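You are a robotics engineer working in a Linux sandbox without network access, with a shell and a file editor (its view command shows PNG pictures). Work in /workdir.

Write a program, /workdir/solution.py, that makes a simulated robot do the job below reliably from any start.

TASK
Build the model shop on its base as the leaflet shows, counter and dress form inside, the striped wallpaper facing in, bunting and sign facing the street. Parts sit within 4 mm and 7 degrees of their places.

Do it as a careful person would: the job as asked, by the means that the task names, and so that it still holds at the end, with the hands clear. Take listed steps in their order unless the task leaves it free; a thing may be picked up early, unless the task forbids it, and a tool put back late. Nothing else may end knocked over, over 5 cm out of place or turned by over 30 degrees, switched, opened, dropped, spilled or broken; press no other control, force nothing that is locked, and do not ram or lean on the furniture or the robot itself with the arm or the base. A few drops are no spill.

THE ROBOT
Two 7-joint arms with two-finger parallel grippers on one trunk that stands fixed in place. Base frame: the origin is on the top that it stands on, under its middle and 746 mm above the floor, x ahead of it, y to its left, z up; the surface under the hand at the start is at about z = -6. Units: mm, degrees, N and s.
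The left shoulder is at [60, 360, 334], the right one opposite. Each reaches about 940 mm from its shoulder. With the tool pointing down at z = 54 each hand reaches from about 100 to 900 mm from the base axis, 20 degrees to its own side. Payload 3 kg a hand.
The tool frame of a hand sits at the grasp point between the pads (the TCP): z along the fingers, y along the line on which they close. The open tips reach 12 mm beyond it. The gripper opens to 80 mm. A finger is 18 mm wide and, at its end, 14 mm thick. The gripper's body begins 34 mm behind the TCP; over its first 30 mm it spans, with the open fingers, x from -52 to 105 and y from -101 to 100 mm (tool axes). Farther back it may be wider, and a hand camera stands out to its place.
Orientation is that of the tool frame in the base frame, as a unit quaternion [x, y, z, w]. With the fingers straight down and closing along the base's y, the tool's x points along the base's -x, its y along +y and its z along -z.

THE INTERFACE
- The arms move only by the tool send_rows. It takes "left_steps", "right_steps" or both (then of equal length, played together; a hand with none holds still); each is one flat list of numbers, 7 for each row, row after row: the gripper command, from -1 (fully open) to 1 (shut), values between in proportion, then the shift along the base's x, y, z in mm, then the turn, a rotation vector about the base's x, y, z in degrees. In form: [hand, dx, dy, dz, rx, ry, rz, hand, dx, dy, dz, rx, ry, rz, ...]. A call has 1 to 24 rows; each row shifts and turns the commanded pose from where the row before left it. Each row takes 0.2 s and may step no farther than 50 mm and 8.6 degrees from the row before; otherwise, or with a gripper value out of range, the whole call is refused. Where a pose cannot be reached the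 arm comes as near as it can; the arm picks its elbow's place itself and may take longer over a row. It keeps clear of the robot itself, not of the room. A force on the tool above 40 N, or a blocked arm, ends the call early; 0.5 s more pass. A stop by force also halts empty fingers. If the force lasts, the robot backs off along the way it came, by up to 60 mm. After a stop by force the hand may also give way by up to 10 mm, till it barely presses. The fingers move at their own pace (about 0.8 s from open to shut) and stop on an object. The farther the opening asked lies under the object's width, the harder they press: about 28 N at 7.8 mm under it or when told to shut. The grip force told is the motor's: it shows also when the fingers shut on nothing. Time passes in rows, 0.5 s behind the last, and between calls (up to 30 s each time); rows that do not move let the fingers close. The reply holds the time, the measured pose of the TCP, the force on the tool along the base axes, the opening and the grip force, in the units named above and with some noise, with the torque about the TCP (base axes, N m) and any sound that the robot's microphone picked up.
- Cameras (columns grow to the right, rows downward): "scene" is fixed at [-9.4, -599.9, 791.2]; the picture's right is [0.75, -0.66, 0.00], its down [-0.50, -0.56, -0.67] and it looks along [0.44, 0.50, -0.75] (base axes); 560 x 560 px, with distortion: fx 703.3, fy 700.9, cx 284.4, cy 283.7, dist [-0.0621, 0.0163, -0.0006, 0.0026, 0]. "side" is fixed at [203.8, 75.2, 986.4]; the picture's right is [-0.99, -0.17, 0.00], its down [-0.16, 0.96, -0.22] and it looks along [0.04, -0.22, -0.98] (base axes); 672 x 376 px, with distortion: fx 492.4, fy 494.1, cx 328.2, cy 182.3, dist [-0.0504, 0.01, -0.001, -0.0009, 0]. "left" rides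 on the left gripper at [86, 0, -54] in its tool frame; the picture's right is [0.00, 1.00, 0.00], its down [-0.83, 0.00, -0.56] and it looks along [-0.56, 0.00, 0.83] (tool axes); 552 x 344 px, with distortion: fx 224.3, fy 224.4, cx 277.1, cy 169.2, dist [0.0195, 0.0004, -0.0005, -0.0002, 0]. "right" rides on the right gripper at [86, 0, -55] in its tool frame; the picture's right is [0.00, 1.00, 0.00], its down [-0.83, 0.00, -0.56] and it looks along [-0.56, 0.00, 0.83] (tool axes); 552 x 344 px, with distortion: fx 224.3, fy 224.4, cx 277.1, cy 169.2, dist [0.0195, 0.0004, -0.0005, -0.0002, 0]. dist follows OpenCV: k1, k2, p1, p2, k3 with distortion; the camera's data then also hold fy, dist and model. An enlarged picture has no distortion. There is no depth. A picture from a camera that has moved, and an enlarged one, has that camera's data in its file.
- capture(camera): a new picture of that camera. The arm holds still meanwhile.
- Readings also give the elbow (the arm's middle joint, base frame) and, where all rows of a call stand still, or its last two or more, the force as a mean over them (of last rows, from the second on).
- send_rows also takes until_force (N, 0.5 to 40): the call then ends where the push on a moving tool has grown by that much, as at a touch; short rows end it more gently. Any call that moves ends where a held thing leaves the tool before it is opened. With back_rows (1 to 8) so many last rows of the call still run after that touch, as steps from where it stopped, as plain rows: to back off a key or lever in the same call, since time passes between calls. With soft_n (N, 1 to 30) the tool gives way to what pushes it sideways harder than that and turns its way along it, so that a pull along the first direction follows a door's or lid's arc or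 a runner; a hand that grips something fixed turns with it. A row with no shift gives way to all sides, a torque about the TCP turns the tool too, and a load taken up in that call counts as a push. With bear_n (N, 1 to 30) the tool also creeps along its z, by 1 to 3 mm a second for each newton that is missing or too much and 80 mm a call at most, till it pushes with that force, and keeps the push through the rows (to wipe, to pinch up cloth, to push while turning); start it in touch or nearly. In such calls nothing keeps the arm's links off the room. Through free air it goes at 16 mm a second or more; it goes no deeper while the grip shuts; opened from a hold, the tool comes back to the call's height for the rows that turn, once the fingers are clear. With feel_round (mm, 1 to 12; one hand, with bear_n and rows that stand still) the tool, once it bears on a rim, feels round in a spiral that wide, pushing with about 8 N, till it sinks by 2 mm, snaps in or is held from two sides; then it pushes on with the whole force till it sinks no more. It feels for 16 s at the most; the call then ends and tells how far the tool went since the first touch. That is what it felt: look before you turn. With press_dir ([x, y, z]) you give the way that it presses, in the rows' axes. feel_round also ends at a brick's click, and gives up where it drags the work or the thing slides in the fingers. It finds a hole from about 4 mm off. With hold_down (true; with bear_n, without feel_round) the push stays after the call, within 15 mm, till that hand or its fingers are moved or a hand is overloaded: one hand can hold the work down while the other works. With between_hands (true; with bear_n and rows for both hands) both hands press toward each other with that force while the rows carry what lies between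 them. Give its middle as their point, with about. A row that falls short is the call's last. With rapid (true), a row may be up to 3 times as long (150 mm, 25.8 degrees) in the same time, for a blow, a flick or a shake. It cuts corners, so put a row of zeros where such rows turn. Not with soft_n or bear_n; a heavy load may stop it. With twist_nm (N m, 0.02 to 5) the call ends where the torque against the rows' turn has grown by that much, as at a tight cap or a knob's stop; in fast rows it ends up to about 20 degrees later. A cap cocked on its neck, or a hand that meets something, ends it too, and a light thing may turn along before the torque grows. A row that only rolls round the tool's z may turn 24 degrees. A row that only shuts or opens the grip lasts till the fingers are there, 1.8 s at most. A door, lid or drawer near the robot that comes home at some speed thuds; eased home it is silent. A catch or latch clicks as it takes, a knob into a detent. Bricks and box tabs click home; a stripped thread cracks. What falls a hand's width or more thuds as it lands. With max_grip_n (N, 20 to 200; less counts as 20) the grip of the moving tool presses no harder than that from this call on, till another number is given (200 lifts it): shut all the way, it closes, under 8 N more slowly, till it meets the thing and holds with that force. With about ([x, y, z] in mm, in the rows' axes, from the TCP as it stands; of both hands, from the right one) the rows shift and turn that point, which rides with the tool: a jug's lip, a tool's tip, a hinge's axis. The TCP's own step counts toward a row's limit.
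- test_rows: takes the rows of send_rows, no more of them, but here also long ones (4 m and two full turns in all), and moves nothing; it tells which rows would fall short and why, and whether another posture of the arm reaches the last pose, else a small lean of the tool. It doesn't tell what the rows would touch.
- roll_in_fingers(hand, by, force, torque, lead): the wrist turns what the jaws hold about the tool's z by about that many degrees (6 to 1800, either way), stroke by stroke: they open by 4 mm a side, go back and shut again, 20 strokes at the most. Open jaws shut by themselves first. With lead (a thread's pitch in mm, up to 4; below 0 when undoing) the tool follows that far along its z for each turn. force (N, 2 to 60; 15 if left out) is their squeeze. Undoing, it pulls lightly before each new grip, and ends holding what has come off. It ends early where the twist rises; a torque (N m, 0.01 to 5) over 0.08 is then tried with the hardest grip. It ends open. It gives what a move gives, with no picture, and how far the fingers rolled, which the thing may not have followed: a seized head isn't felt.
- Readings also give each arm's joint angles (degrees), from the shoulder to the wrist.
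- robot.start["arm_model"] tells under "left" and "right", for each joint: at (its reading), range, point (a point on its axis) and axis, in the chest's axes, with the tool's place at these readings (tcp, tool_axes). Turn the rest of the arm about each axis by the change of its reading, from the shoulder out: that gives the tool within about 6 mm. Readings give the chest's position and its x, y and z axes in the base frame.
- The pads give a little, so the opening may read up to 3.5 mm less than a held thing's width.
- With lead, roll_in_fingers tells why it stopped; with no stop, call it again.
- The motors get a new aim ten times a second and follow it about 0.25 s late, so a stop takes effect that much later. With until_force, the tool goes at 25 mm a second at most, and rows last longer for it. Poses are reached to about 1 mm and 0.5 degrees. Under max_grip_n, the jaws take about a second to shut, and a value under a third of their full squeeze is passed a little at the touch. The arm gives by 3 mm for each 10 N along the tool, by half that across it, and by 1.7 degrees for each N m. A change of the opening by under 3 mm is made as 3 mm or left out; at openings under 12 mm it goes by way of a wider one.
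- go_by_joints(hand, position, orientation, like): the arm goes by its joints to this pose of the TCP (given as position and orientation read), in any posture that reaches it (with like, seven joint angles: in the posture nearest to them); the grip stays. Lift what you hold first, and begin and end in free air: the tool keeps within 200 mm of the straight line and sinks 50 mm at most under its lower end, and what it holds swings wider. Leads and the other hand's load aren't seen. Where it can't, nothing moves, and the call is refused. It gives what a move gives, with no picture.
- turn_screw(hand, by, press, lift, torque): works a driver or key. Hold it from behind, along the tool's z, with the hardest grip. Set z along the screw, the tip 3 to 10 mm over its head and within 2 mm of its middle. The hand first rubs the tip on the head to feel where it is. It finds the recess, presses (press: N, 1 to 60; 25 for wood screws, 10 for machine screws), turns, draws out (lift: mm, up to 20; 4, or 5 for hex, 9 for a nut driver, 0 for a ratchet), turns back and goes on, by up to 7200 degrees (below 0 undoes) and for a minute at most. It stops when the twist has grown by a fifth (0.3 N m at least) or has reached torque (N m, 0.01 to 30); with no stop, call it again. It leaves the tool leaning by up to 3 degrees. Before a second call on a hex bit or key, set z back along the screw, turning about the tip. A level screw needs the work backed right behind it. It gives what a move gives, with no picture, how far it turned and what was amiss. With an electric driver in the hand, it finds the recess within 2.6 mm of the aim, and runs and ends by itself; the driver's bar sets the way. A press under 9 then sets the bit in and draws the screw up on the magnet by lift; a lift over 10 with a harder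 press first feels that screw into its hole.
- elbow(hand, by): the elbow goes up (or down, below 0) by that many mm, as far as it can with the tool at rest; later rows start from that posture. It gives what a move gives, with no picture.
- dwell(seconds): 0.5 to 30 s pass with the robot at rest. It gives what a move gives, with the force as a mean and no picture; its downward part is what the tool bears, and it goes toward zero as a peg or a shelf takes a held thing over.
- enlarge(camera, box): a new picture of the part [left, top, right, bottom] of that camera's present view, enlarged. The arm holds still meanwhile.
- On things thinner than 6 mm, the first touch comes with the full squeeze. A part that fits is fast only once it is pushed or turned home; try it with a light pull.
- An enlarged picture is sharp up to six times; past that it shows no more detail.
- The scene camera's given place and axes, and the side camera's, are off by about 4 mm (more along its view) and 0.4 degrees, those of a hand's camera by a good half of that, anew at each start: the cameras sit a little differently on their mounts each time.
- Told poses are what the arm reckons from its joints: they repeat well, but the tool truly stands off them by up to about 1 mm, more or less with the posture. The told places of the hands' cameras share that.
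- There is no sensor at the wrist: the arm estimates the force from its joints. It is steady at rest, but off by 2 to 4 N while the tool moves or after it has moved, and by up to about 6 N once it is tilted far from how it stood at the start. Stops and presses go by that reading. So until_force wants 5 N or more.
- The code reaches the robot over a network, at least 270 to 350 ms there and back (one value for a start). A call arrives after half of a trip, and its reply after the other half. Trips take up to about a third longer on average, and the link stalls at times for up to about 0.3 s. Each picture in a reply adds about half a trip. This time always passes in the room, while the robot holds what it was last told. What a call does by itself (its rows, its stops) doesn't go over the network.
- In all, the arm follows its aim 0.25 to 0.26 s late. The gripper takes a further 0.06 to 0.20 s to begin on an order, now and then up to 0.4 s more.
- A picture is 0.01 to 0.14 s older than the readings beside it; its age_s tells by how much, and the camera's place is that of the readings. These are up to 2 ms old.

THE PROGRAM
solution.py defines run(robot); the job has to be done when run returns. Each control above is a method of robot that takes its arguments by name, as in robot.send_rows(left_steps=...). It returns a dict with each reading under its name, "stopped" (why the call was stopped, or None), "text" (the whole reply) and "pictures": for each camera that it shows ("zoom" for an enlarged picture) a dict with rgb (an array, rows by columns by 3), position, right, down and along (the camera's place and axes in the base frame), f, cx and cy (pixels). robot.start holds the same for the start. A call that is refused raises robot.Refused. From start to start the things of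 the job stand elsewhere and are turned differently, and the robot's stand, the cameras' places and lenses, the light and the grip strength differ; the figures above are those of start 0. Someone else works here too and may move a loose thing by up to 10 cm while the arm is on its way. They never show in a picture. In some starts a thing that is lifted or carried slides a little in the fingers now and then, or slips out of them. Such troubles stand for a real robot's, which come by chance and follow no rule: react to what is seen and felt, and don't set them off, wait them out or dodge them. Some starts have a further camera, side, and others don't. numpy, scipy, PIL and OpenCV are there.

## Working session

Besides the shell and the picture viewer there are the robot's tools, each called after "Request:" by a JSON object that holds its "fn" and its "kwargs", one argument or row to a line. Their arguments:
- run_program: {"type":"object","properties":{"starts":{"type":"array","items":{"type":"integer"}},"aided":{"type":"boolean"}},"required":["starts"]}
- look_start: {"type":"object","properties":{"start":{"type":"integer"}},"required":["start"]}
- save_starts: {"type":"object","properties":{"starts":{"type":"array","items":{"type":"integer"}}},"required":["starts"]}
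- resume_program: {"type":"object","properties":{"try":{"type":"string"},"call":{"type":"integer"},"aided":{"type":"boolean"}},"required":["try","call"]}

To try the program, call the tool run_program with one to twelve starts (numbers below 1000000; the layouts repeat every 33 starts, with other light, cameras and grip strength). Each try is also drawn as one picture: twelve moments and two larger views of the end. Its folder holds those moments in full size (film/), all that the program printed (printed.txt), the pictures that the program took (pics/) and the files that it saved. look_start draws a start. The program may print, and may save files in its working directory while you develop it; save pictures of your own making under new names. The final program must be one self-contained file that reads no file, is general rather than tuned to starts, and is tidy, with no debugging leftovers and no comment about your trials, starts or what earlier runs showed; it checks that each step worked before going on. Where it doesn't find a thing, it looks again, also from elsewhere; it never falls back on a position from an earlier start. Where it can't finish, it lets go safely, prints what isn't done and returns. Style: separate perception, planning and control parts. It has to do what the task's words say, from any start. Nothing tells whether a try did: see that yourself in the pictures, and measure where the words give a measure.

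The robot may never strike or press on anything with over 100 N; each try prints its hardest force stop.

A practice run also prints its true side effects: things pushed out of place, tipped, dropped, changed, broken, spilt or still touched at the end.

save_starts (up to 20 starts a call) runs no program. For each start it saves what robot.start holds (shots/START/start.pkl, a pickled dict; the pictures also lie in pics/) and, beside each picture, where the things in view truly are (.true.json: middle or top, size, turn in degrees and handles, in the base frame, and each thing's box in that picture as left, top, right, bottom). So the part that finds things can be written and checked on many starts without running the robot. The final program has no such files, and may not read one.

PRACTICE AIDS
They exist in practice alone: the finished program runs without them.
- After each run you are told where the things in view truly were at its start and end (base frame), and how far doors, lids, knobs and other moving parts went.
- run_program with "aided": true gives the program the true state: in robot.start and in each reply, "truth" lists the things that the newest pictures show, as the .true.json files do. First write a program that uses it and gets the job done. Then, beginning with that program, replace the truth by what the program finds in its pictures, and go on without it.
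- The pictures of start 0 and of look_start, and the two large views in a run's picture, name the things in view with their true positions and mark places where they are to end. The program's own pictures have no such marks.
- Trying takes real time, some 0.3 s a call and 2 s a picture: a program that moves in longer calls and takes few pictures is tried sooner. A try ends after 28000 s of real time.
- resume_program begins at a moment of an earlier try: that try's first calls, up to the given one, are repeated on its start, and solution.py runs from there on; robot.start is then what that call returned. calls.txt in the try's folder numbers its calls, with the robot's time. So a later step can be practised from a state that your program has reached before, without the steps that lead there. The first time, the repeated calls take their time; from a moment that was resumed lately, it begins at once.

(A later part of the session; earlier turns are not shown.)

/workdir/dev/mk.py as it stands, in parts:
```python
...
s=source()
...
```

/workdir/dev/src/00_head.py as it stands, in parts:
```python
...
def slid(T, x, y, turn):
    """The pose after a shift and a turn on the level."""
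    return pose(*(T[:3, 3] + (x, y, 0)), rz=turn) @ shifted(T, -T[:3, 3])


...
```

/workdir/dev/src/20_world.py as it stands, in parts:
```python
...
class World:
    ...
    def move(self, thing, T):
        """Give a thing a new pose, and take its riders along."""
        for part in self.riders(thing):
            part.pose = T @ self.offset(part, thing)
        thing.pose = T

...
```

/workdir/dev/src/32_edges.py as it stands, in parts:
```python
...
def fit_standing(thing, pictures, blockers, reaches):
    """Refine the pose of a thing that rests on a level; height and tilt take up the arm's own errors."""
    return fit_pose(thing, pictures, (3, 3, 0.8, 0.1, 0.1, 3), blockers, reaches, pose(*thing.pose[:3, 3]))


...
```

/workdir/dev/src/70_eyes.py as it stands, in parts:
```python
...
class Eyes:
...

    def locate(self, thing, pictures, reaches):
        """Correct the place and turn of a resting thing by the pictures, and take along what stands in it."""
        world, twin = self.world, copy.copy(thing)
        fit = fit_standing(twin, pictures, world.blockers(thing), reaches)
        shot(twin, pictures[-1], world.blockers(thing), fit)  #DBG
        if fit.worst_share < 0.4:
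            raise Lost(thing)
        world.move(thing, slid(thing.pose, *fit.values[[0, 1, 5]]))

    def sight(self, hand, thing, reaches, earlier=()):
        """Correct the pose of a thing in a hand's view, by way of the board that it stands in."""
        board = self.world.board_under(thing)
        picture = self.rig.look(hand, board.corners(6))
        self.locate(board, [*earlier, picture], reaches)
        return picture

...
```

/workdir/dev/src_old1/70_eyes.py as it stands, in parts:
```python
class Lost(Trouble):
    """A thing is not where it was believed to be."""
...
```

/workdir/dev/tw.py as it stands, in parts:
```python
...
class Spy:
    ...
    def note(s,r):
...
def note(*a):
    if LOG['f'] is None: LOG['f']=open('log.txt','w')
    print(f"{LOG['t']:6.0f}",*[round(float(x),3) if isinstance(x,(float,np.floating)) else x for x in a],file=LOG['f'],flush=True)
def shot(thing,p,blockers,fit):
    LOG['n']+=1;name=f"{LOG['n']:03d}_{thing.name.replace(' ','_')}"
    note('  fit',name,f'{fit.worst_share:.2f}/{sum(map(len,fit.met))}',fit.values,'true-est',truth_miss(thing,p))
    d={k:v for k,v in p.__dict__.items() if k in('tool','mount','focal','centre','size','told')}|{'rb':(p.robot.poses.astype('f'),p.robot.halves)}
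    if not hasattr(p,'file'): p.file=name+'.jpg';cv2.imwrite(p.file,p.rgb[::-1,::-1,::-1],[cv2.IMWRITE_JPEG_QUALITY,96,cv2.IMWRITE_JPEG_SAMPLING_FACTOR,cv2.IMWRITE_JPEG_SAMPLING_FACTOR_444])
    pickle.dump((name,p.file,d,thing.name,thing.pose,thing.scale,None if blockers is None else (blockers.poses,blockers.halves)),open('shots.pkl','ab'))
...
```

```bash
cd /workdir && cat dev/src/75_hands.py dev/src/80_job.py; grep -n "fit_standing\|\.locate(\|\.sight(" dev/src/*
```

```text
# =============================================================================
# Control: handling the parts
# =============================================================================

TOUCH = 6.0
PUSH = 12.0
SEATED = 2.5
# (x, y, height over a hole's rim) along a way down that circles, since the arm finds its aim to half a millimetre only.
SPIRAL = np.array([(1.5 * np.cos(0.9 * k), 1.5 * np.sin(0.9 * k), 1 - 0.17 * k) for k in range(21)]
                  + [(0, 0, -3), (0, 0, -4)])
# How far beside a hole a part is aimed, try after try.
AIMS = np.array([(0, 0), (0, 0), (0, 0), (1, 0), (-0.7, 0.7), (-0.7, -0.7)])


def require_grip(part, grip):
    """Check that a part is still held as it was planned for."""
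    slip = part.hold.pose @ grip
    if norm(slip[:3, 3]) > 6 or norm(turn_between(np.eye(4), slip)) > 6:
        raise Trouble(f"the {part.name} has slid in the fingers")


class Insertion:
    """Brings a held part from above its goal down into it."""

    def __init__(self, hands, part, plan):
        self.rig, self.mover, self.eyes = hands.rig, hands.mover, hands.eyes
        self.part, self.plan, self.hand, self.goal = part, plan, plan.place.hand, plan.goal
        self.board = self.goal.support and hands.world.board_under(self.goal.support)
        clutter, _ = hands.planner.surroundings(part)
        self.blind = not part.shape.flat and blindness(self.tool_at(0), self.goal.pose(), clutter)

    def tool_at(self, height, beside=(0, 0)):
        """The tool's pose that puts the part this high over its goal."""
        return self.goal.pose() @ pose(*beside, height, rz=self.plan.turn) @ inverse(self.part.hold.pose)

    def height(self):
        self.mover.check_load(self.hand)
        return (self.part.pose - self.goal.pose())[2, 3]

    def look(self, reaches, from_side):
        """See how the part sits in the fingers, and where its goal is."""
        self.mover.check_load(self.hand)
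        picture = self.rig.look(self.hand, self.part.corners(12))
        sure = self.eyes.check_hold(self.part, picture, reaches)
        if self.board:
            self.eyes.sight(self.hand, self.board, reaches, [picture])
        if from_side or not (sure or self.part.shape.flat):
            self.eyes.inspect(self.part, self.board)
        require_grip(self.part, self.plan.grip)

    def line_up(self):
        """Bring the part straight over its goal; gives the tool's pose there."""
        self.look(WIDE, from_side=not self.board)
        self.rig.require_reach(self.hand, self.tool_at(0))
        self.rig.move(self.hand, self.tool_at(self.height(), (0, self.goal.sidestep)))
        return self.tool_at(self.height())

    def lower(self):
        """Bring the part down, and try it on its hole until it is home."""
        rig, hand, goal = self.rig, self.hand, self.goal
        for gap, step in ((25, 5), (5, 2.5)):
            if rig.move(hand, self.tool_at(goal.entry + gap, (0, goal.sidestep)), step, 8):
                note("blocked at", self.height())  #DBG
                raise Blocked(self.part)
        for count, beside in enumerate(AIMS if self.board else AIMS[:1]):
            if count:
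                puzzling = abs(self.height() - goal.entry) > SEATED
                rig.move(hand, shifted(rig.aim[hand], (goal.entry + 3) * UP), 2.5)
                self.look(WIDE, from_side=puzzling or count % 2 == 0)
            else:
                self.look(NARROW, from_side=self.board and self.blind)
            self.push(beside, circling=count > 0 and self.part.shape is not FORM)
            note("pushed", count, TOUCH, self.height(), (inverse(goal.pose(0)) @ self.part.pose)[:2, 3])  #DBG
            if abs(self.height()) < SEATED * (1 if self.board else 2):
                return
        raise Blocked(self.part)

    def push(self, beside, circling):
        """Come down until the part touches, and push it home once it has entered."""
        rig, hand, entry = self.rig, self.hand, self.goal.entry
        rig.move(hand, self.tool_at(entry + 3, beside), 2, 8)
        if not (circling and rig.follow(hand, [self.tool_at(entry + at[2], beside + at[:2]) for at in SPIRAL], 14)):
            rig.move(hand, self.tool_at(-4, beside), 1, TOUCH)
        if 1 < self.height() < entry - SEATED:
            rig.move(hand, shifted(rig.aim[hand], -(self.height() + 5) * UP), 1.2, PUSH)


class Hands:
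    """Takes parts up, puts them down and slides things over the table."""

    def __init__(self, rig, world, planner, mover, eyes):
        self.rig, self.world, self.planner, self.mover, self.eyes = rig, world, planner, mover, eyes
        self.way_out, self.access = {}, None

    def arrive(self, access):
        """Take a hand to the beginning of its straight way."""
        self.access = access
        self.mover.park(OTHER[access.hand], access.rest, [access.above])
        self.mover.go(access.hand, access.above)
        self.way_out[access.hand] = self.rig.aim[access.hand]

    def withdraw(self):
        """Take a hand that is at the work back, the way it came."""
        while self.way_out:
            hand, above = self.way_out.popitem()
            start = self.rig.aim[hand]
            way = (above - start)[:3, 3]
            self.rig.move(hand, shifted(start, unit(way) * min(norm(way), 15)), step=4)
            self.rig.move(hand, shifted(start, way), step=20)
            self.mover.check_load(hand)

    def let_go(self, hand, width):
        self.rig.set_opening(hand, width + RELEASE_SPARE)
        if part := self.world.held(hand):
            part.hold = None

    def approach(self, part, plan):
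        """Bring the fingers down to a part, looking at it on the way."""
        rig, hand = self.rig, plan.pick.hand
        rig.set_opening(hand, plan.width + plan.spare)
        self.arrive(plan.pick)
        rig.require_reach(hand, part.pose @ plan.grip)
        pictures = [self.eyes.sight(hand, part, WIDE)]
        for height in (40, 0):
            if rig.move(hand, shifted(part.pose @ plan.grip, unit(plan.pick.lift) * height), 20, None if height else 8):
                raise Lost(part)
            if part.carrier:
                pictures.append(rig.look(hand, part.corners(6)))
            pictures.append(self.eyes.sight(hand, part, WIDE[1:], pictures[-1:]))
        rig.move(hand, part.pose @ plan.grip, step=2)

    def touch_down(self, hand):
        self.rig.move(hand, shifted(self.rig.aim[hand], -10 * UP), 1, TOUCH)

    def shut(self, part, plan):
        """Close the fingers on a part; gives how it is then held."""
        hand = plan.pick.hand
        width = self.rig.set_opening(hand, 0)
        note("shut", width, plan.width, self.rig.force(hand))  #DBG
        if not max(0 if part.shape.round else 0.6 * plan.width - 2, EMPTY_WIDTH) < width < plan.width + 2:
            self.let_go(hand, max(width, plan.width))
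            raise Lost(part)
        return Hold(hand, inverse(self.rig.pose(hand)) @ part.pose, plan.width, part.pose)

    def pick(self, part, plan):
        """Take a part up."""
        self.approach(part, plan)
        if part.shape.flat and abs(part.pose[2, 1]) > 0.99:
            self.touch_down(plan.pick.hand)
        part.hold, part.carrier = self.shut(part, plan), None
        note("lift")  #DBG
        self.withdraw()

    def hand_over(self, part, plan):
        """Let the other hand take a held part."""
        rig, giver, taker, before = self.rig, part.hold.hand, plan.pick.hand, copy.copy(part.hold)
        rig.set_opening(taker, plan.width + PICK_SPARE)
        self.mover.park(taker)
        self.mover.rise(giver, 240)
        self.mover.go(giver, plan.pick.rest)
        swing = 90 if part.shape.flat else 30
        self.eyes.inspect(part, swings=sorted(range(-swing, swing + 1, 15), key=abs))
        require_grip(part, inverse(before.pose))
        self.arrive(plan.pick)
        rig.require_reach(taker, part.pose @ plan.grip)
        for back in (70, 30, 0):
            if rig.move(taker, part.pose @ plan.grip @ pose(z=-back), 5, 8):
                raise Trouble(f"the {taker} hand meets the {part.name} too early")
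            self.mover.check_load(giver)
            self.eyes.refit_hold(part, rig.pose(giver), [rig.look(taker, part.corners(12))], (1, 1, 1, 1, 3, 1), WIDE)
        rig.move(taker, part.pose @ plan.grip, 2, 8)
        part.hold = replace(self.shut(part, plan), taken=np.eye(4))
        self.let_go(giver, before.width)
        self.way_out = {giver: rig.aim[giver] @ pose(z=-STANDOFF)}
        self.withdraw()

    def put(self, part, plan):
        """Lower a held part onto its goal, and let it go once it is home."""
        hand, goal, insertion = plan.place.hand, plan.goal, Insertion(self, part, plan)
        self.arrive(plan.place)
        self.way_out[hand] = insertion.line_up()
        insertion.lower()
        if isinstance(insertion.board, Part):
            self.centre(hand, insertion.board)
        self.let_go(hand, plan.width)
        self.world.move(part, goal.pose(0 if part.shape.round else plan.turn))
        part.carrier = goal.support and goal.support.name
        self.withdraw()
        self.eyes.sight(hand, part, WIDE)
        self.eyes.confirm(part, [self.rig.look(hand, part.corners(8))])

    def lay_down(self, part, access):
        """Lower a held part until it touches the table, and let it go."""
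        hand, width = access.hand, part.hold.width
        self.arrive(access)
        self.rig.require_reach(hand, access.target)
        if not self.rig.move(hand, shifted(access.target, 10 * UP), 5, 8):
            self.rig.move(hand, shifted(access.target, -4 * UP), 1.5, TOUCH)
        self.mover.check_load(hand)
        self.let_go(hand, width)
        self.withdraw()

    def centre(self, hand, roof):
        """Draw the roof back over its seat by the part in hand, since the walls sway in their slots."""
        self.eyes.sight(hand, roof, WIDE)
        seat = self.world.seated_pose(roof)
        home = slid(roof.pose, *(seat - roof.pose)[:2, 3], turn_between(roof.pose, seat)[2])
        note("centre", (home - roof.pose)[:2, 3], turn_between(roof.pose, home)[2])  #DBG
        self.rig.move(hand, home @ inverse(roof.pose) @ self.rig.aim[hand], 1, TOUCH)
        self.world.move(roof, home)

    def slide(self, slide, plan):
        """Draw a thing along its way, by a handle or else with the finger tips pressed on its top."""
        rig, hand, thing, handle = self.rig, plan.pick.hand, slide.thing, slide.handle
        self.approach(handle or thing, plan)
        if handle:
            self.shut(handle, plan)
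        else:
            self.touch_down(hand)
        start = rig.aim[hand]
        lift = (self.way_out[hand] - start)[2, 3] * UP
        for T in slide.way[1:]:
            if rig.move(hand, T @ inverse(slide.way[0]) @ start, 5, touch=handle and 20, bear=None if handle else 7):
                break
        self.world.move(thing, shifted(rig.aim[hand], (start - rig.aim[hand])[2, 3] * UP) @ inverse(start) @ thing.pose)
        self.let_go(hand, plan.width)
        self.way_out[hand] = shifted(rig.aim[hand], lift)
        self.withdraw()


# =============================================================================
# The job
# =============================================================================

ATTEMPTS = 10
AWKWARD = 9.0


class Builder:
    """Decides what to do next, and what to do when a step goes wrong."""

    def __init__(self, robot):
        self.rig, self.world = Rig(robot), World()
        self.planner = Planner(self.world)
        self.mover = Mover(self.rig, self.world)
        self.eyes = Eyes(self.rig, self.world, self.planner, self.mover)
        self.hands = Hands(self.rig, self.world, self.planner, self.mover, self.eyes)

    def build(self):
        """Take the leaflet's steps in their order."""
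        for hand in OTHER:
            self.mover.rise(hand, 380)
        self.insist(self.eyes.survey)
        parts = self.world.parts
        roof = parts.index(self.world.things["roof"])
        self.insist(self.fit, parts[0])
        with suppress(Trouble):
            self.insist(self.make_room)
        self.insist(self.empty_hands)
        for stage in (parts[:roof], parts[roof:]):
            for part in stage:
                self.insist(self.advance, part)
            self.insist(self.check, stage)

    def finish(self):
        """Set down what a hand still holds, and take the hands clear."""
        with suppress(Trouble):
            self.insist(self.empty_hands)
        for hand in OTHER:
            with suppress(Trouble):
                self.mover.park(hand)

    def insist(self, step, *arguments):
        """Take a step again and again, each time after seeing what stood in its way."""
        trouble = None
        for _ in range(ATTEMPTS):
            try:
                self.hands.withdraw()
                if isinstance(trouble, Lost) and not getattr(trouble.thing, "hold", None):
                    self.eyes.search(trouble.thing)
                if isinstance(trouble, Blocked):
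                    trouble.part.hold.setbacks += 1
                    self.eyes.inspect(trouble.part)
                step(*arguments)
                return
            except Trouble as caught:
                note("TROUBLE", caught)  #DBG
                trouble, access, self.hands.access = caught.with_traceback(None), self.hands.access, None
                if access and not isinstance(trouble, Dropped):
                    self.planner.mishaps.append((access.hand, access.target))
        raise trouble

    def choose(self, plans, part):
        if not plans:
            raise Trouble(f"no hand has a way to move the {part.name}")
        return plans[0]

    def carry(self, part, plans):
        """Bring a part to the goal of the best plan."""
        plan = self.choose(plans, part)
        note("====", part.name, plan.place.hand, plan.cost, "lean", np.degrees(np.arcsin(-plan.grip[2, 0])), "to", plan.goal.support and plan.goal.support.name)  #DBG
        if not part.hold:
            self.hands.pick(part, plan)
        HOOK("carry", self, part, plan)  #DBG
        self.hands.put(part, plan)

    def slide(self, slide):
        """Clear a slide's way, slide the thing, and see where it and what it rubbed on have got to."""
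        thing = slide.thing
        swept = Boxes(slide.way @ thing.box().poses, np.repeat(thing.box().halves, len(slide.way), 0))
        for part in slide.blockers:
            self.carry(part, self.planner.set_aside(part, swept))
        slide.blockers = []
        note("==== slide", thing.name, (slide.way[-1] - slide.way[0])[:2, 3], turn_between(slide.way[0], slide.way[-1])[2])  #DBG
        self.hands.slide(slide, self.choose(self.planner.pulls(slide), thing))
        for board in (self.world.base, self.world.rack):
            if board is not thing and tool_gap(blocks([board]), thing.box(), slide.way).min() < 3:
                self.eyes.search(board)
        self.eyes.search(thing)
        if norm(thing.corners() - thing.box().moved(slide.way[0]).corners()).max() < 8:
            raise Trouble(f"the {thing.name} does not slide")

    def stopovers(self, part):
        """Ways to set a part down where it can be taken anew."""
        return self.planner.plans(part, self.world.berth(part)) if part.berth else self.planner.set_aside(part)

    def advance(self, last):
        """Seat the parts up to this one, and so again any earlier one that has come off."""
        parts = self.world.parts
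        for part in parts[:parts.index(last) + 1]:
            if not (part.placed or part.hold):
                self.empty_hands()
            self.fit(part)

    def fit(self, part):
        """Seat a part: by way of a better place, or of the other hand, where it has to be taken differently."""
        bettered = False
        for _ in range(8):
            if part.placed:
                return
            plans = self.planner.plans(part, self.world.seat(part))
            awkward = not plans or plans[0].cost > AWKWARD or part.hold and part.hold.setbacks > 1
            if awkward and not (bettered or part.carrier) and (ways := self.stopovers(part)):
                self.carry(part, ways)
                bettered = True
            elif plans:
                self.carry(part, plans)
            elif part.hold:
                self.regrip(part)
            elif part.tilt < 3 and (slide := self.planner.base_slide()):
                self.slide(slide)
            else:
                self.rescue(part)
        raise Trouble(f"the {part.name} does not get to its seat")

    def regrip(self, part):
        """Get a part out of a grip in which it cannot be stood up."""
        plans = self.planner.handovers(part)
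        if plans and plans[0].cost < 2 * AWKWARD:
            note("==== handover", part.name, plans[0].pick.hand, plans[0].cost)  #DBG
            self.hands.hand_over(part, plans[0])
        else:
            note("==== rescue-lay", part.name)  #DBG
            self.hands.lay_down(part, self.choose(self.planner.lay_downs(part), part))
            self.eyes.search(part)

    def rescue(self, part):
        """Take up a part that cannot be taken as it should be, or draw it free where that fails."""
        plans = self.planner.rescues(part) if part.tilt > 3 or part.shape is not ROOF else []
        if part.loose and (not plans or part.fumbles > 2) and (slide := self.planner.freeing_slide(part)):
            part.fumbles = 0
            self.slide(slide)
        elif plans:
            note("==== rescue", part.name, plans[0].pick.hand, plans[0].cost, plans[0].width, plans[0].grip[:3, 3].round())  #DBG
            part.fumbles += 1
            self.hands.pick(part, plans[0])
            part.fumbles = 0
        else:
            note("NOWAY")  #DBG
            raise Lost(part)

    def check(self, parts):
        """See that the parts are still seated, and seat again any that were found not to be."""
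        self.advance(parts[-1])
        self.eyes.review(parts)

    def empty_hands(self):
        """Set down what the hands hold."""
        for part in filter(None, map(self.world.held, OTHER)):
            if ways := self.stopovers(part):
                self.carry(part, ways)
            else:
                self.hands.lay_down(part, self.choose(self.planner.lay_downs(part), part))

    def make_room(self):
        """Slide the base to where all seats are in reach, and clear away parts that the shop would hem in."""
        self.empty_hands()
        if slide := self.planner.base_slide():
            self.slide(slide)
        for part in self.planner.hemmed_in():
            if ways := self.planner.set_aside(part):
                self.carry(part, ways)


def run(robot):
    robot = Spy(robot)  #DBG
    builder = Builder(robot)
    try:
        builder.build()
    except Trouble as trouble:
        HOOK("stuck", builder.eyes, [])  #DBG
        missing = ", ".join(part.name for part in builder.world.parts if not part.placed)
        print(f"Not done, since {trouble}. Not seated: {missing or 'none that is known of'}.")
    report(builder, robot)  #DBG
    builder.finish()
dev/src/32_edges.py:211:def fit_standing(thing, pictures, blockers, reaches):
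dev/src/70_eyes.py:195:        fit = fit_standing(twin, pictures, world.blockers(thing), reaches)
dev/src/70_eyes.py:205:        self.locate(board, [*earlier, picture], reaches)
dev/src/70_eyes.py:233:        fit = fit_standing(twin, [picture, *more], self.world.blockers(board), WIDE)
dev/src/75_hands.py:48:            self.eyes.sight(self.hand, self.board, reaches, [picture])
dev/src/75_hands.py:125:        pictures = [self.eyes.sight(hand, part, WIDE)]
dev/src/75_hands.py:131:            pictures.append(self.eyes.sight(hand, part, WIDE[1:], pictures[-1:]))
dev/src/75_hands.py:191:        self.eyes.sight(hand, part, WIDE)
dev/src/75_hands.py:207:        self.eyes.sight(hand, roof, WIDE)
```

```bash
cd /workdir && cat dev/src/60_rig.py dev/src/65_motion.py; cat dev/chk.py; cat dev/mk.py; cat dev/b.sh
```

```text
# =============================================================================
# Control: the robot's interface
# =============================================================================

class Trouble(Exception):
    """A step did not go as planned."""


class OutOfReach(Trouble):
    """The robot would not go where a plan wanted it."""


class Lost(Trouble):
    """A thing is not where it was believed to be."""

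    def __init__(self, thing):
        super().__init__(f"the {thing.name} is not where it was")
        self.thing = thing


class Dropped(Lost):
    """A part has slipped out of the fingers."""


class Blocked(Trouble):
    """A held part did not go home."""

    def __init__(self, part):
        super().__init__(f"the {part.name} does not go home")
        self.part = part


class Rig:
    """The robot's controls, in poses and postures. aim is the pose that each hand was last told."""

    def __init__(self, robot):
        self.robot, self.reply = robot, robot.start
        self.aim = {hand: self.pose(hand) for hand in OTHER}
        self.opening = {hand: 80.0 for hand in OTHER}
        self.mount = {hand: np.zeros(6) for hand in OTHER}
        self.lens = {hand: Picture(robot.start["pictures"][hand], self.mount[hand]) for hand in OTHER}
        self.camera_in_tool = {hand: inverse(self.aim[hand]) @ self.lens[hand].told for hand in OTHER}

    @property
    def stop(self):
        return self.reply.get("stopped") or ""

    def pose(self, hand):
        T = pose(*self.reply[hand + "_position"])
        T[:3, :3] = Rotation.from_quat(self.reply[hand + "_orientation"]).as_matrix()
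        return T

    def joints(self, hand):
        return np.array(self.reply[hand + "_joint angles"])

    def width(self, hand):
        return self.reply[hand + "_width"]

    def force(self, hand):
        return np.array(self.reply[hand + "_contact_force"])

    def body(self, hand):
        """Blocks that cover this arm with its hand, and the fixed parts of the robot."""
        links = BALL_LINK <= 6
        balls = np.c_[arm_balls(hand, self.joints(hand))[links], BALL_RADIUS[links]]
        cubes = Boxes.spanning(*[np.add.outer(ball[:3], (-ball[3], ball[3])) for ball in balls])
        return cubes + hand_boxes(self.width(hand)).moved(self.pose(hand)) + COLUMNS

    def call(self, control, **arguments):
        try:
            return getattr(self.robot, control)(**arguments)
        except self.robot.Refused as refusal:
            raise OutOfReach(f"the robot refuses {control}: {refusal}") from None

    def steps(self, hand, rows):
        return {hand + "_steps": [float(value) for row in rows for value in (1 - self.opening[hand] / 40, *row)]}

    def change_to(self, hand, T):
        return np.r_[(T - self.aim[hand])[:3, 3], turn_between(self.aim[hand], T)]

    def move(self, hand, T, step=30.0, touch=None, bear=None):
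        """Go straight to T in rows of this length. Tells whether it was stopped.

        touch is a force at which to stop, bear one with which to press down on the way.
        """
        options = {"until_force": touch} if touch else {"bear_n": bear, "press_dir": [0, 0, -1]} if bear else {}
        start, change = self.aim[hand], self.change_to(hand, T)
        count = int(max(norm(change[:3]) / step, norm(change[3:]) / min(8, step / 2))) + 1
        for done in range(0, count, 24):
            rows = self.steps(hand, [change / count] * min(24, count - done))
            self.reply = self.call("send_rows", **rows, **options)
            if self.stop:
                now = self.pose(hand)
                gone = change * (self.change_to(hand, now) @ change) / (change @ change + 1e-9)
                on_line = pose(*(start[:3, 3] + gone[:3]), *gone[3:]) @ shifted(start, -start[:3, 3])
                self.aim[hand] = on_line if "row's line" in self.stop else now
                return True
        self.aim[hand] = T if norm((T - self.pose(hand))[:3, 3]) < 6 else self.pose(hand)
        return False

    def follow(self, hand, poses, touch):
        """Go through the places of these poses, a row to each, and stop at that force. Tells whether it was stopped."""
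        start = self.aim[hand]
        places = np.array([start, *poses])[:, :3, 3]
        rows = np.pad(np.diff(places, axis=0), ((0, 0), (0, 3)))
        self.reply = self.call("send_rows", **self.steps(hand, rows), until_force=touch)
        self.aim[hand] = shifted(start, (self.pose(hand)[:3, 3] if self.stop else places[-1]) - places[0])
        return bool(self.stop)

    def require_reach(self, hand, T):
        rows = self.steps(hand, [self.change_to(hand, T) / 6] * 6)
        text = self.call("test_rows", **rows)["text"]
        if "fall short" in text:
            note("UNREACHED", text)  #DBG
            raise OutOfReach(f"the {hand} hand does not reach {T[:3, 3].round()}")

    def set_opening(self, hand, opening):
        """Move the fingers; gives the width at which they come to rest."""
        self.opening[hand] = float(np.clip(opening, 0, 80))
        self.reply = self.call("send_rows", **self.steps(hand, np.zeros((3, 6))))
        return self.width(hand)

    def go(self, hand, joints):
        """One move by the joints; tells whether the robot took it on."""
        T = tool_pose(hand, joints)
        try:
            self.reply = self.robot.go_by_joints(
                hand=hand, position=T[:3, 3].tolist(), like=joints.tolist(),
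                orientation=Rotation.from_matrix(T[:3, :3]).as_quat().tolist())
        except self.robot.Refused:
            return False
        self.aim[hand] = self.pose(hand) if self.stop else T
        return True

    def enlarge(self, hand, box):
        reply = self.call("enlarge", camera=hand, box=[int(round(edge)) for edge in box])
        picture = Picture(reply["pictures"]["zoom"], self.mount[hand])
        picture.tool = picture.told @ inverse(self.camera_in_tool[hand])
        picture.robot = finger_outline(self.width(hand)).moved(picture.tool) + self.body(OTHER[hand])
        return picture

    def look(self, hand, points=None, least=1.0, most=5.0):
        """A picture of the hand's camera round the points, enlarged by a factor between least and most."""
        lens = self.lens[hand]
        low, high = np.zeros(2), lens.size
        if points is not None:
            pixels = lens.pixels(apply(inverse(self.pose(hand) @ self.camera_in_tool[hand]), points))
            low, high = np.clip([pixels.min(0) - 5, pixels.max(0) + 5], 0, lens.size)
        half = lens.size / 2 * np.clip(((high - low) / lens.size).max(), 1 / most, 1 / least)
        ticks = [[(a + b) / 2] if b - a < 2.2 * h else np.linspace(a + h, b - h, int((b - a) / h / 1.92) + 1)
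                 for a, b, h in zip(low, high, half)]
        tiles = [self.enlarge(hand, (*(middle - half), *(middle + half)))
                 for middle in np.clip(list(itertools.product(*ticks)), half, lens.size - half)]
        return stitched(tiles) if len(tiles) > 1 else tiles[0]



# =============================================================================
# Control: moving through free space
# =============================================================================

EMPTY_WIDTH = 1.2


class Mover:
    """Moves the arms through the free space of the world."""

    def __init__(self, rig, world):
        self.rig, self.world = rig, world

    def space(self, hand):
        world, part = self.world, self.world.held(hand)
        return Space(hand, world.clutter([part]) + world.floor(), self.rig.joints(OTHER[hand]),
                     hand_boxes(self.rig.width(hand)), part and part.box().moved(part.hold.pose))

    def check_load(self, hand):
        """Keep track of what the hand holds, and notice when it has left the fingers."""
        part = self.world.held(hand)
        if part:
            part.pose = self.rig.pose(hand) @ part.hold.pose
            if "left the tool" in self.rig.stop:
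                self.rig.set_opening(hand, 0)
            if self.rig.width(hand) < EMPTY_WIDTH:
                part.hold, part.pose = None, pose(*part.middle[:2], self.world.table)
                raise Dropped(part)

    def go(self, hand, goal):
        """Take the arm to a posture along a free route."""
        for attempt in range(4):
            start = self.rig.joints(hand)
            if np.abs(start - goal).max() < 1:
                return
            route = self.space(hand).route(start, goal, attempt)
            if route is None:
                continue
            hops = []
            for a, b in zip([start] + route, route):
                count = int(travel(a, b) * (attempt + 1) / 110) + 1
                hops += list(np.linspace(a, b, count + 1)[1:])
            if all(self.hop(hand, posture) for posture in hops):
                return
        raise OutOfReach(f"there is no free way for the {hand} arm")

    def hop(self, hand, posture):
        """A short move by the joints, taken back if the arm meets something; tells whether the robot took it on."""
        before = self.rig.joints(hand)
        if not self.rig.go(hand, posture):
            return False
        if self.world.held(hand) and ((at := self.rig.pose(hand)[:3, 3])[2] > 360 or not -620 < at[1] < 220 or not 40 < at[0] < 570): note("FAR", at.round())  #DBG
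        self.check_load(hand)
        if self.rig.stop:
            self.rig.go(hand, before)
            raise OutOfReach(f"the {hand} arm has met something")
        return True

    def park(self, hand, rest=None, retreats=()):
        """Take an arm out of the other one's way.

        Where that one is too near, it first goes to one of the retreats, or at last to its own rest.
        """
        rest, other = RESTS[hand][0] if rest is None else rest, OTHER[hand]
        if np.abs(self.rig.joints(hand) - rest).max() <= 15:
            return
        for retreat in (self.rig.joints(other), *retreats, RESTS[other][0]):
            with suppress(OutOfReach):
                self.go(other, retreat)
                self.go(hand, rest)
                return
        raise OutOfReach(f"the {hand} arm does not get out of the way")

    def rise(self, hand, z):
        now = self.rig.aim[hand]
        if now[2, 3] < z:
            self.rig.move(hand, shifted(now, (z - now[2, 3]) * UP))


# stdin: one line per start: "N: x y z yaw, ..." in the order of the reply (base, counter, stand, form, long, short, short, gate, window, roof, sign, chimney, pot, pot, lamp)
exec(open('/workdir/dev/env.py').read())
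ORDER=['counter','stand','dress form','long wall','left wall','right wall','gate','window','roof','sign','chimney','left pot','middle pot','lamp']
for line in sys.stdin:
    if ':' not in line: continue
    n,r=line.split(':');R=[[float(x) for x in i.split()]+[0] for i in r.split(',')];best=None
    for s in np.arange(.92,1.08,.004):
        V=World();V.set_scale(s);B=V.base.pose=pose(*R[0][:3],rz=R[0][3])@pose(z=7*s);out=[]
        for p in V.parts:
            p.pose=V.seated_pose(p);c=p.at(z=p.shape.top/2)[:3,3]
            t=min((t for o,t in zip(ORDER,R[1:]) if NAMES[o]==NAMES[p.name]),key=lambda t:norm(t[:3]-c))
            out.append((norm(t[:3]-c),min(abs(wrap(t[3]-R[0][3]-a)) for a in p.turns)*(not p.shape.round),p.name))
        e=sum(o[0]**2 for o in out)
        if best is None or e<best[0]: best=e,s,out
    _,s,out=best;w=max(out);a=max(out,key=lambda o:o[1]);print(n,f'scale {s:.3f} worst {w[0]:.1f} mm ({w[2]}), {a[1]:.0f} deg ({a[2]})')
# python3 dev/mk.py exp.py  -> solution.py = src + tw + exp ; no args -> clean
import sys,re;sys.path.insert(0,'/workdir/dev')
from lib import source
s=source()
if len(sys.argv)==1:
    s=''.join(l for l in s.splitlines(True) if not l.rstrip().endswith('#DBG'))
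    s=re.sub(r'\n+(# =====+\n# )',r'\n\n\n\1',s);s=re.sub(r'\n{4,}','\n\n\n',s).rstrip()+'\n'
for f in sys.argv[1:]: s+='\n'+open(f).read()
compile(s,'s','exec');open('/workdir/solution.py','w').write(s)
cd /workdir;python3 dev/mk.py dev/tw.py $*; python3 dev/names.py
```

```bash
cd /workdir && python3 - <<'E'
p='dev/src/70_eyes.py';s=open(p).read()
old=s[s.index('    def locate(self'):s.index('    def sight(self')]
new='''    def locate(self, thing, pictures, reaches):
        """Correct the place and turn of a resting thing by the pictures; by the last alone where they disagree."""
        blockers = self.world.blockers(thing)
        for chosen in (pictures, pictures[-1:])[:len(pictures)]:
            twin = copy.copy(thing)
            fit = fit_standing(twin, chosen, blockers, reaches)
            shot(twin, pictures[-1], blockers, fit)  #DBG
            if fit.worst_share >= 0.4:
                if chosen is not pictures: note("ALONE", thing.name, fit.worst_share)  #DBG
                return self.world.move(thing, slid(thing.pose, *fit.values[[0, 1, 5]]))
        raise Lost(thing)

'''
open(p,'w').write(s.replace(old,new))
E
bash dev/b.sh
```

```text
(no output)
```

```bash
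cd /workdir && sed -n '/def locate/,/def confirm/p' dev/src/70_eyes.py && grep -c DBG solution.py && ls runs | tail -3
```

```text
    def locate(self, thing, pictures, reaches):
        """Correct the place and turn of a resting thing by the pictures; by the last alone where they disagree."""
        blockers = self.world.blockers(thing)
        for chosen in (pictures, pictures[-1:])[:len(pictures)]:
            twin = copy.copy(thing)
            fit = fit_standing(twin, chosen, blockers, reaches)
            shot(twin, pictures[-1], blockers, fit)  #DBG
            if fit.worst_share >= 0.4:
                if chosen is not pictures: note("ALONE", thing.name, fit.worst_share)  #DBG
                return self.world.move(thing, slid(thing.pose, *fit.values[[0, 1, 5]]))
        raise Lost(thing)

    def sight(self, hand, thing, reaches, earlier=()):
        """Correct the pose of a thing in a hand's view, by way of the board that it stands in."""
        board = self.world.board_under(thing)
        picture = self.rig.look(hand, board.corners(6))
        self.locate(board, [*earlier, picture], reaches)
        return picture

    def confirm(self, part, pictures):
36
052_start131
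052_start132
052_start160
```

Request:
{"fn": "run_program", "kwargs": {
  "starts": [160,133,134,135,136,137],
  "aided": true
}}

```text
start 160: the program ran to its end; ended at 1948 s after 1036 calls; force stops 0; side effects: none; picture: runs/053_start160/film.png
truly, at the start (base frame, mm): shop base middle [239.0, -374.0, 1.0], turned 173.0 degrees; shop counter middle [460.0, -564.0, 10.0], turned 145.0 degrees; dress form stand middle [112.0, -154.0, 16.0], turned 155.0 degrees; dress form middle [250.0, -269.0, 10.0], turned -25.0 degrees; long shop wall middle [478.0, -133.0, 39.0], turned -114.0 degrees; short shop wall middle [371.0, -36.0, 39.0], turned -114.0 degrees; short shop wall middle [375.0, -138.0, 39.0], turned -114.0 degrees; gate panel middle [410.0, -59.0, 39.0], turned -114.0 degrees; window panel middle [436.0, -115.0, 39.0], turned -114.0 degrees; shop roof middle [367.0, -267.0, 3.0], turned -7.0 degrees; shop sign middle [325.0, -27.0, 16.0], turned -114.0 degrees; chimney middle [94.0, -501.0, 10.0], turned 174.0 degrees; rose pot middle [329.0, -514.0, 9.0], turned -120.0 degrees; rose pot middle [374.0, -336.0, 9.0], turned 131.0 degrees; street lamp middle [292.0, -101.0, 42.0], turned -114.0 degrees; book page middle [354.0, -719.0, 7.0], turned -95.0 degrees
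truly, at the end (base frame, mm): shop base middle [262.0, -223.0, 1.0], turned 161.0 degrees; shop counter middle [282.0, -259.0, 15.0], turned -20.0 degrees; dress form stand middle [229.0, -233.0, 21.0], turned 152.0 degrees; dress form middle [229.0, -234.0, 46.0], turned 2.0 degrees; long shop wall middle [246.0, -269.0, 39.0], turned 161.0 degrees; short shop wall middle [325.0, -269.0, 39.0], turned 70.0 degrees; short shop wall middle [185.0, -220.0, 39.0], turned -109.0 degrees; gate panel middle [309.0, -237.0, 39.0], turned 161.0 degrees; window panel middle [236.0, -211.0, 39.0], turned 160.0 degrees; shop roof middle [254.0, -245.0, 83.0], turned 161.0 degrees; shop sign middle [271.0, -233.0, 100.0], turned 161.0 degrees; chimney middle [198.0, -236.0, 100.0], turned -110.0 degrees; rose pot middle [291.0, -195.0, 14.0], turned -24.0 degrees; rose pot middle [349.0, -215.0, 14.0], turned -172.0 degrees; street lamp middle [200.0, -161.0, 42.0], turned -19.0 degrees; book cover middle [262.0, -711.0, 7.0], turned -95.0 degrees
BAD [] 0

start 133: the program ran to its end; ended at 1443 s after 778 calls; force stops 0; side effects: none; picture: runs/053_start133/film.png
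truly, at the start (base frame, mm): shop base middle [267.0, -363.0, 3.0], turned -80.0 degrees; shop counter middle [275.0, -586.0, 11.0], turned -174.0 degrees; dress form stand middle [530.0, -143.0, 17.0], turned 101.0 degrees; dress form middle [58.0, -593.0, 12.0], turned 22.0 degrees; long shop wall middle [325.0, -159.0, 39.0], turned -109.0 degrees; short shop wall middle [218.0, -78.0, 39.0], turned -109.0 degrees; short shop wall middle [231.0, -172.0, 39.0], turned -109.0 degrees; gate panel middle [256.0, -96.0, 39.0], turned -109.0 degrees; window panel middle [285.0, -146.0, 39.0], turned -109.0 degrees; shop roof middle [444.0, -457.0, 5.0], turned -106.0 degrees; shop sign middle [175.0, -74.0, 17.0], turned -109.0 degrees; chimney middle [62.0, -540.0, 12.0], turned 158.0 degrees; rose pot middle [242.0, -524.0, 11.0], turned -89.0 degrees; rose pot middle [185.0, -532.0, 11.0], turned -172.0 degrees; street lamp middle [151.0, -145.0, 42.0], turned -109.0 degrees; book page middle [160.0, -752.0, 10.0], turned -93.0 degrees
truly, at the end (base frame, mm): shop base middle [340.0, -319.0, 3.0], turned 35.0 degrees; shop counter middle [302.0, -315.0, 16.0], turned -144.0 degrees; dress form stand middle [350.0, -288.0, 22.0], turned 79.0 degrees; dress form middle [350.0, -288.0, 45.0], turned 86.0 degrees; long shop wall middle [314.0, -282.0, 39.0], turned 35.0 degrees; short shop wall middle [271.0, -341.0, 39.0], turned -55.0 degrees; short shop wall middle [383.0, -262.0, 39.0], turned 125.0 degrees; gate panel middle [304.0, -347.0, 39.0], turned 35.0 degrees; window panel middle [363.0, -305.0, 39.0], turned 35.0 degrees; shop roof middle [327.0, -302.0, 79.0], turned 35.0 degrees; shop sign middle [327.0, -321.0, 95.0], turned 35.0 degrees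; chimney middle [364.0, -265.0, 95.0], turned -55.0 degrees; rose pot middle [299.0, -389.0, 16.0], turned -92.0 degrees; rose pot middle [346.0, -356.0, 16.0], turned 163.0 degrees; street lamp middle [420.0, -305.0, 42.0], turned 171.0 degrees; book cover middle [245.0, -757.0, 11.0], turned -93.0 degrees
BAD [] 0

start 134: the program ran to its end; ended at 1145 s after 627 calls; force stops 0; side effects: none; picture: runs/053_start134/film.png
truly, at the start (base frame, mm): shop base middle [239.0, -171.0, -3.0], turned -89.0 degrees; shop counter middle [273.0, -352.0, 6.0], turned 84.0 degrees; dress form stand middle [115.0, 77.0, 12.0], turned 34.0 degrees; dress form middle [326.0, -179.0, 7.0], turned -95.0 degrees; long shop wall middle [402.0, 67.0, 35.0], turned -106.0 degrees; short shop wall middle [283.0, 147.0, 35.0], turned -106.0 degrees; short shop wall middle [302.0, 48.0, 35.0], turned -106.0 degrees; gate panel middle [325.0, 130.0, 35.0], turned -106.0 degrees; window panel middle [358.0, 79.0, 35.0], turned -106.0 degrees; shop roof middle [416.0, -298.0, -1.0], turned 125.0 degrees; shop sign middle [236.0, 150.0, 12.0], turned -106.0 degrees; chimney middle [92.0, -182.0, 7.0], turned 1.0 degrees; rose pot middle [466.0, -155.0, 6.0], turned -166.0 degrees; rose pot middle [193.0, -374.0, 6.0], turned 46.0 degrees; street lamp middle [214.0, 72.0, 38.0], turned -106.0 degrees; shop leaflet middle [618.0, -216.0, 122.0], turned -91.0 degrees
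truly, at the end (base frame, mm): shop base middle [259.0, -97.0, -3.0], turned -176.0 degrees; shop counter middle [291.0, -121.0, 11.0], turned 4.0 degrees; dress form stand middle [232.0, -119.0, 17.0], turned -105.0 degrees; dress form middle [232.0, -119.0, 42.0], turned 175.0 degrees; long shop wall middle [262.0, -144.0, 35.0], turned -176.0 degrees; short shop wall middle [334.0, -114.0, 35.0], turned 94.0 degrees; short shop wall middle [187.0, -124.0, 35.0], turned -86.0 degrees; gate panel middle [308.0, -90.0, 35.0], turned -176.0 degrees; window panel middle [231.0, -95.0, 35.0], turned -176.0 degrees; shop roof middle [261.0, -119.0, 79.0], turned -176.0 degrees; shop sign middle [272.0, -102.0, 96.0], turned -176.0 degrees; chimney middle [206.0, -133.0, 95.0], turned 4.0 degrees; rose pot middle [275.0, -59.0, 11.0], turned 21.0 degrees; rose pot middle [336.0, -55.0, 11.0], turned 63.0 degrees; street lamp middle [178.0, -64.0, 38.0], turned 4.0 degrees; book back board middle [285.0, -740.0, 14.0], turned -90.0 degrees
BAD [] 0

start 135: the program ran to its end; ended at 1285 s after 723 calls; force stops 0; side effects: none; picture: runs/053_start135/film.png
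truly, at the start (base frame, mm): shop base middle [289.0, -184.0, 2.0], turned -91.0 degrees; shop counter middle [176.0, -349.0, 11.0], turned -24.0 degrees; dress form stand middle [528.0, -115.0, 17.0], turned -101.0 degrees; dress form middle [329.0, -354.0, 12.0], turned 114.0 degrees; long shop wall middle [411.0, 41.0, 40.0], turned -92.0 degrees; short shop wall middle [275.0, 90.0, 40.0], turned -92.0 degrees; short shop wall middle [318.0, -3.0, 40.0], turned -92.0 degrees; gate panel middle [321.0, 84.0, 40.0], turned -92.0 degrees; window panel middle [365.0, 42.0, 40.0], turned -92.0 degrees; shop roof middle [510.0, -276.0, 4.0], turned 100.0 degrees; shop sign middle [229.0, 81.0, 17.0], turned -92.0 degrees; chimney middle [415.0, -179.0, 11.0], turned -135.0 degrees; rose pot middle [404.0, -336.0, 10.0], turned -53.0 degrees; rose pot middle [474.0, -115.0, 10.0], turned 63.0 degrees; street lamp middle [227.0, 0.0, 44.0], turned -92.0 degrees; shop leaflet middle [686.0, -195.0, 124.0], turned -85.0 degrees
truly, at the end (base frame, mm): shop base middle [263.0, -137.0, 2.0], turned 166.0 degrees; shop counter middle [286.0, -170.0, 16.0], turned -15.0 degrees; dress form stand middle [230.0, -150.0, 22.0], turned 146.0 degrees; dress form middle [230.0, -150.0, 47.0], turned 114.0 degrees; long shop wall middle [252.0, -184.0, 40.0], turned 166.0 degrees; short shop wall middle [330.0, -177.0, 40.0], turned 76.0 degrees; short shop wall middle [185.0, -141.0, 40.0], turned -104.0 degrees; gate panel middle [311.0, -146.0, 40.0], turned 166.0 degrees; window panel middle [236.0, -127.0, 40.0], turned 166.0 degrees; shop roof middle [257.0, -159.0, 84.0], turned 166.0 degrees; shop sign middle [273.0, -146.0, 102.0], turned 166.0 degrees; chimney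 middle [201.0, -155.0, 101.0], turned -104.0 degrees; rose pot middle [349.0, -121.0, 16.0], turned 42.0 degrees; rose pot middle [290.0, -106.0, 16.0], turned 49.0 degrees; street lamp middle [195.0, -80.0, 44.0], turned -14.0 degrees; spacer strip middle [249.0, -714.0, 7.0], turned 3.0 degrees
BAD [] 0

start 136: the program ran to its end; ended at 1009 s after 588 calls; force stops 0; side effects: none; picture: runs/053_start136/film.png
truly, at the start (base frame, mm): shop base middle [155.0, -94.0, -1.0], turned 171.0 degrees; shop counter middle [339.0, -101.0, 9.0], turned 146.0 degrees; dress form stand middle [109.0, -191.0, 15.0], turned 134.0 degrees; dress form middle [436.0, -346.0, 10.0], turned -138.0 degrees; long shop wall middle [493.0, 55.0, 40.0], turned -93.0 degrees; short shop wall middle [349.0, 110.0, 40.0], turned -93.0 degrees; short shop wall middle [393.0, 10.0, 40.0], turned -93.0 degrees; gate panel middle [397.0, 102.0, 40.0], turned -93.0 degrees; window panel middle [444.0, 57.0, 40.0], turned -93.0 degrees; shop roof middle [463.0, -164.0, 2.0], turned 141.0 degrees; shop sign middle [300.0, 101.0, 15.0], turned -93.0 degrees; chimney middle [294.0, -185.0, 9.0], turned -78.0 degrees; rose pot middle [254.0, -321.0, 8.0], turned -68.0 degrees; rose pot middle [251.0, -255.0, 8.0], turned 41.0 degrees; street lamp middle [296.0, 15.0, 44.0], turned -93.0 degrees; shop leaflet middle [658.0, -262.0, 124.0], turned -97.0 degrees
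truly, at the end (base frame, mm): shop base middle [156.0, -93.0, -1.0], turned 172.0 degrees; shop counter middle [184.0, -125.0, 14.0], turned 172.0 degrees; dress form stand middle [123.0, -110.0, 21.0], turned 130.0 degrees; dress form middle [122.0, -110.0, 47.0], turned 136.0 degrees; long shop wall middle [149.0, -144.0, 40.0], turned 172.0 degrees; short shop wall middle [230.0, -128.0, 40.0], turned 82.0 degrees; short shop wall middle [74.0, -105.0, 40.0], turned -98.0 degrees; gate panel middle [208.0, -97.0, 40.0], turned 172.0 degrees; window panel middle [126.0, -85.0, 40.0], turned 172.0 degrees; shop roof middle [153.0, -116.0, 87.0], turned 171.0 degrees; shop sign middle [168.0, -101.0, 105.0], turned 172.0 degrees; chimney middle [92.0, -118.0, 105.0], turned -98.0 degrees; rose pot middle [181.0, -57.0, 14.0], turned -50.0 degrees; rose pot middle [245.0, -67.0, 14.0], turned 116.0 degrees; street lamp middle [78.0, -40.0, 44.0], turned -38.0 degrees; book back board middle [269.0, -741.0, 14.0], turned -97.0 degrees
BAD [] 0

start 137: the program ran to its end; ended at 1281 s after 755 calls; force stops 2, the hardest at 53 N; side effects: none; picture: runs/053_start137/film.png
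truly, at the start (base frame, mm): shop base middle [162.0, -187.0, 1.0], turned -33.0 degrees; shop counter middle [283.0, -472.0, 10.0], turned 9.0 degrees; dress form stand middle [365.0, -284.0, 15.0], turned 15.0 degrees; dress form middle [267.0, -363.0, 10.0], turned -152.0 degrees; long shop wall middle [323.0, 19.0, 37.0], turned -124.0 degrees; short shop wall middle [241.0, 126.0, 37.0], turned -124.0 degrees; short shop wall middle [228.0, 31.0, 37.0], turned -124.0 degrees; gate panel middle [273.0, 98.0, 37.0], turned -124.0 degrees; window panel middle [288.0, 43.0, 37.0], turned -124.0 degrees; shop roof middle [364.0, -155.0, 3.0], turned -97.0 degrees; shop sign middle [200.0, 143.0, 15.0], turned -124.0 degrees; chimney middle [311.0, -393.0, 10.0], turned -81.0 degrees; rose pot middle [451.0, -198.0, 9.0], turned 103.0 degrees; rose pot middle [430.0, -56.0, 9.0], turned 30.0 degrees; street lamp middle [157.0, 79.0, 40.0], turned -124.0 degrees; shop leaflet middle [579.0, -205.0, 123.0], turned -91.0 degrees
truly, at the end (base frame, mm): shop base middle [242.0, -164.0, 1.0], turned 69.0 degrees; dress form stand middle [234.0, -133.0, 20.0], turned 51.0 degrees; long shop wall middle [200.0, -149.0, 37.0], turned 69.0 degrees; short shop wall middle [198.0, -222.0, 37.0], turned -21.0 degrees; short shop wall middle [247.0, -92.0, 37.0], turned 160.0 degrees; gate panel middle [229.0, -208.0, 37.0], turned 69.0 degrees; window panel middle [254.0, -140.0, 37.0], turned 69.0 degrees; shop roof middle [223.0, -158.0, 78.0], turned 70.0 degrees; shop sign middle [233.0, -174.0, 94.0], turned 69.0 degrees; chimney middle [232.0, -105.0, 94.0], turned 159.0 degrees; rose pot middle [248.0, -246.0, 14.0], turned -65.0 degrees; rose pot middle [268.0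, -192.0, 14.0], turned -129.0 degrees; street lamp middle [302.0, -108.0, 40.0], turned -126.0 degrees; book back board middle [294.0, -757.0, 18.0], turned -90.0 degrees; spacer strip middle [149.0, -713.0, 6.0], turned 0.0 degrees; spacer strip middle [149.0, -756.0, 6.0], turned 0.0 degrees
BAD [] 0
```

```bash
cd /workdir && python3 dev/lg.py '053_*' | cut -c1-170 | head -120; grep -c ALONE runs/053_*/printed.txt
```

```text
# 053_start133
 CAL (-1,-3,2 t0) c3 E:left 1.02 t1 S:stan 0.66/0.50 c4 E:stan 0.80 t0 c5 E:stan 0.47 t98 (219,-267,12 t0) c6 E:stan 0.46 t1 (237,-382,-1 t0) c7 E:stan 0.48 t1 (241,-308,
868 gate left 2.4 L12.0: ^890 S p-0 [102_rig 0.44/34]
985 chimney right 6 L-22 to roof: ^1005 DROP1014 <chimney LOST> w11 c12 E:chim 1.12 t87
1072 rescue chimney right 11.5 15.1 [-10. 0. 1.]: ^1099
1103 handover chimney left 4.3: <SHORT ['right hand out of reach, approached as far as the arm can: row 1 (row 1: joint 6 a> REF REF
1230 lamp left 1.4 L0.0: ^1247 S <lamp has slid in fingers>
1258 lamp left 0.8 L-1.2: [154_lam 0.75/120 (-2,2,-3 t1)] p10 [156_lam 0.79/119 (-2,2,-3 t1)] p1
1297 left pot right 4.8 L30.0: ^1321 [166_bas 0.40/152] p-0
1349 middle pot right 7.3 L-40.0: ^1367 S [172_mid 0.76/88 (0,1,-3 t0)] <NOVIEW 2> p0
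# 053_start134
 CAL (-6,-1,-4 t0) c3 E:left 1.01 t1 S:stan 0.80/0.50
# 053_start135
 CAL (3,2,1 t0) c3 E:left 1.00 t0 S:stan 0.78/0.41
282 counter left 0.9 L0.0: ^307 p8 p9 S p9 p10 p-0
# 053_start136
776 lamp left 3.8 L0.0: ^794 [130_lam 0.23/121] [132_lam 0.20/291] [133_lam 0.20/291] [134_lam 0.20/291] i0.48 p-0
913 middle pot left 4.7 L30.0: [148_mid 0.71/106 (-1,-1,-3 t0)] ^930 p9 p0 [172_mid 0.42/94]
# 053_start137
179 counter right 6.8 L-22.0: [002_cou 0.40/138] ^223 p7 p8 p9 p9 p8 p9 <counter does not go home>
340 counter right 5.1 L-22.3: p8 p9 p9 p0
# 053_start160
 S:rack 0.76/0.34 S:coun 0.68/0.41 c3 E:coun 1.05 t1 S:left 0.72/0.69 c4 E:left 0.98 t0 S:chim 0.76/0.49 (2,3,-1 t0) S:stan 0.60/0.50 (3,1,-0 t0) c5 E:stan 0.95 t0
941 gate left 0.8 L0.0: ^957 DROP960 <gate LOST> w9 c10 E:gate 1.19 t1 f-0.01 f+0.32
1042 gate left 0.8 L0.0: ^1058 DROP1064 <gate LOST> w11 c12 E:gate 0.98 t89 f-0.01 f-0.01
1353 rescue gate right 3.5 55 [ 0. -12. 40.]: ^1371
1376 handover gate left 5.2:
1785 left pot right 4.1 L30.0: ^1808 S p8 p-1 [209_lef 0.68/87 (-3,-0,-3 t0)]
1850 middle pot right 4.6 L30.0: [211_mid 0.43/244] ^1870 p8 p-1
runs/053_start133/printed.txt:0
runs/053_start134/printed.txt:0
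runs/053_start135/printed.txt:0
runs/053_start136/printed.txt:0
runs/053_start137/printed.txt:0
runs/053_start160/printed.txt:0
```

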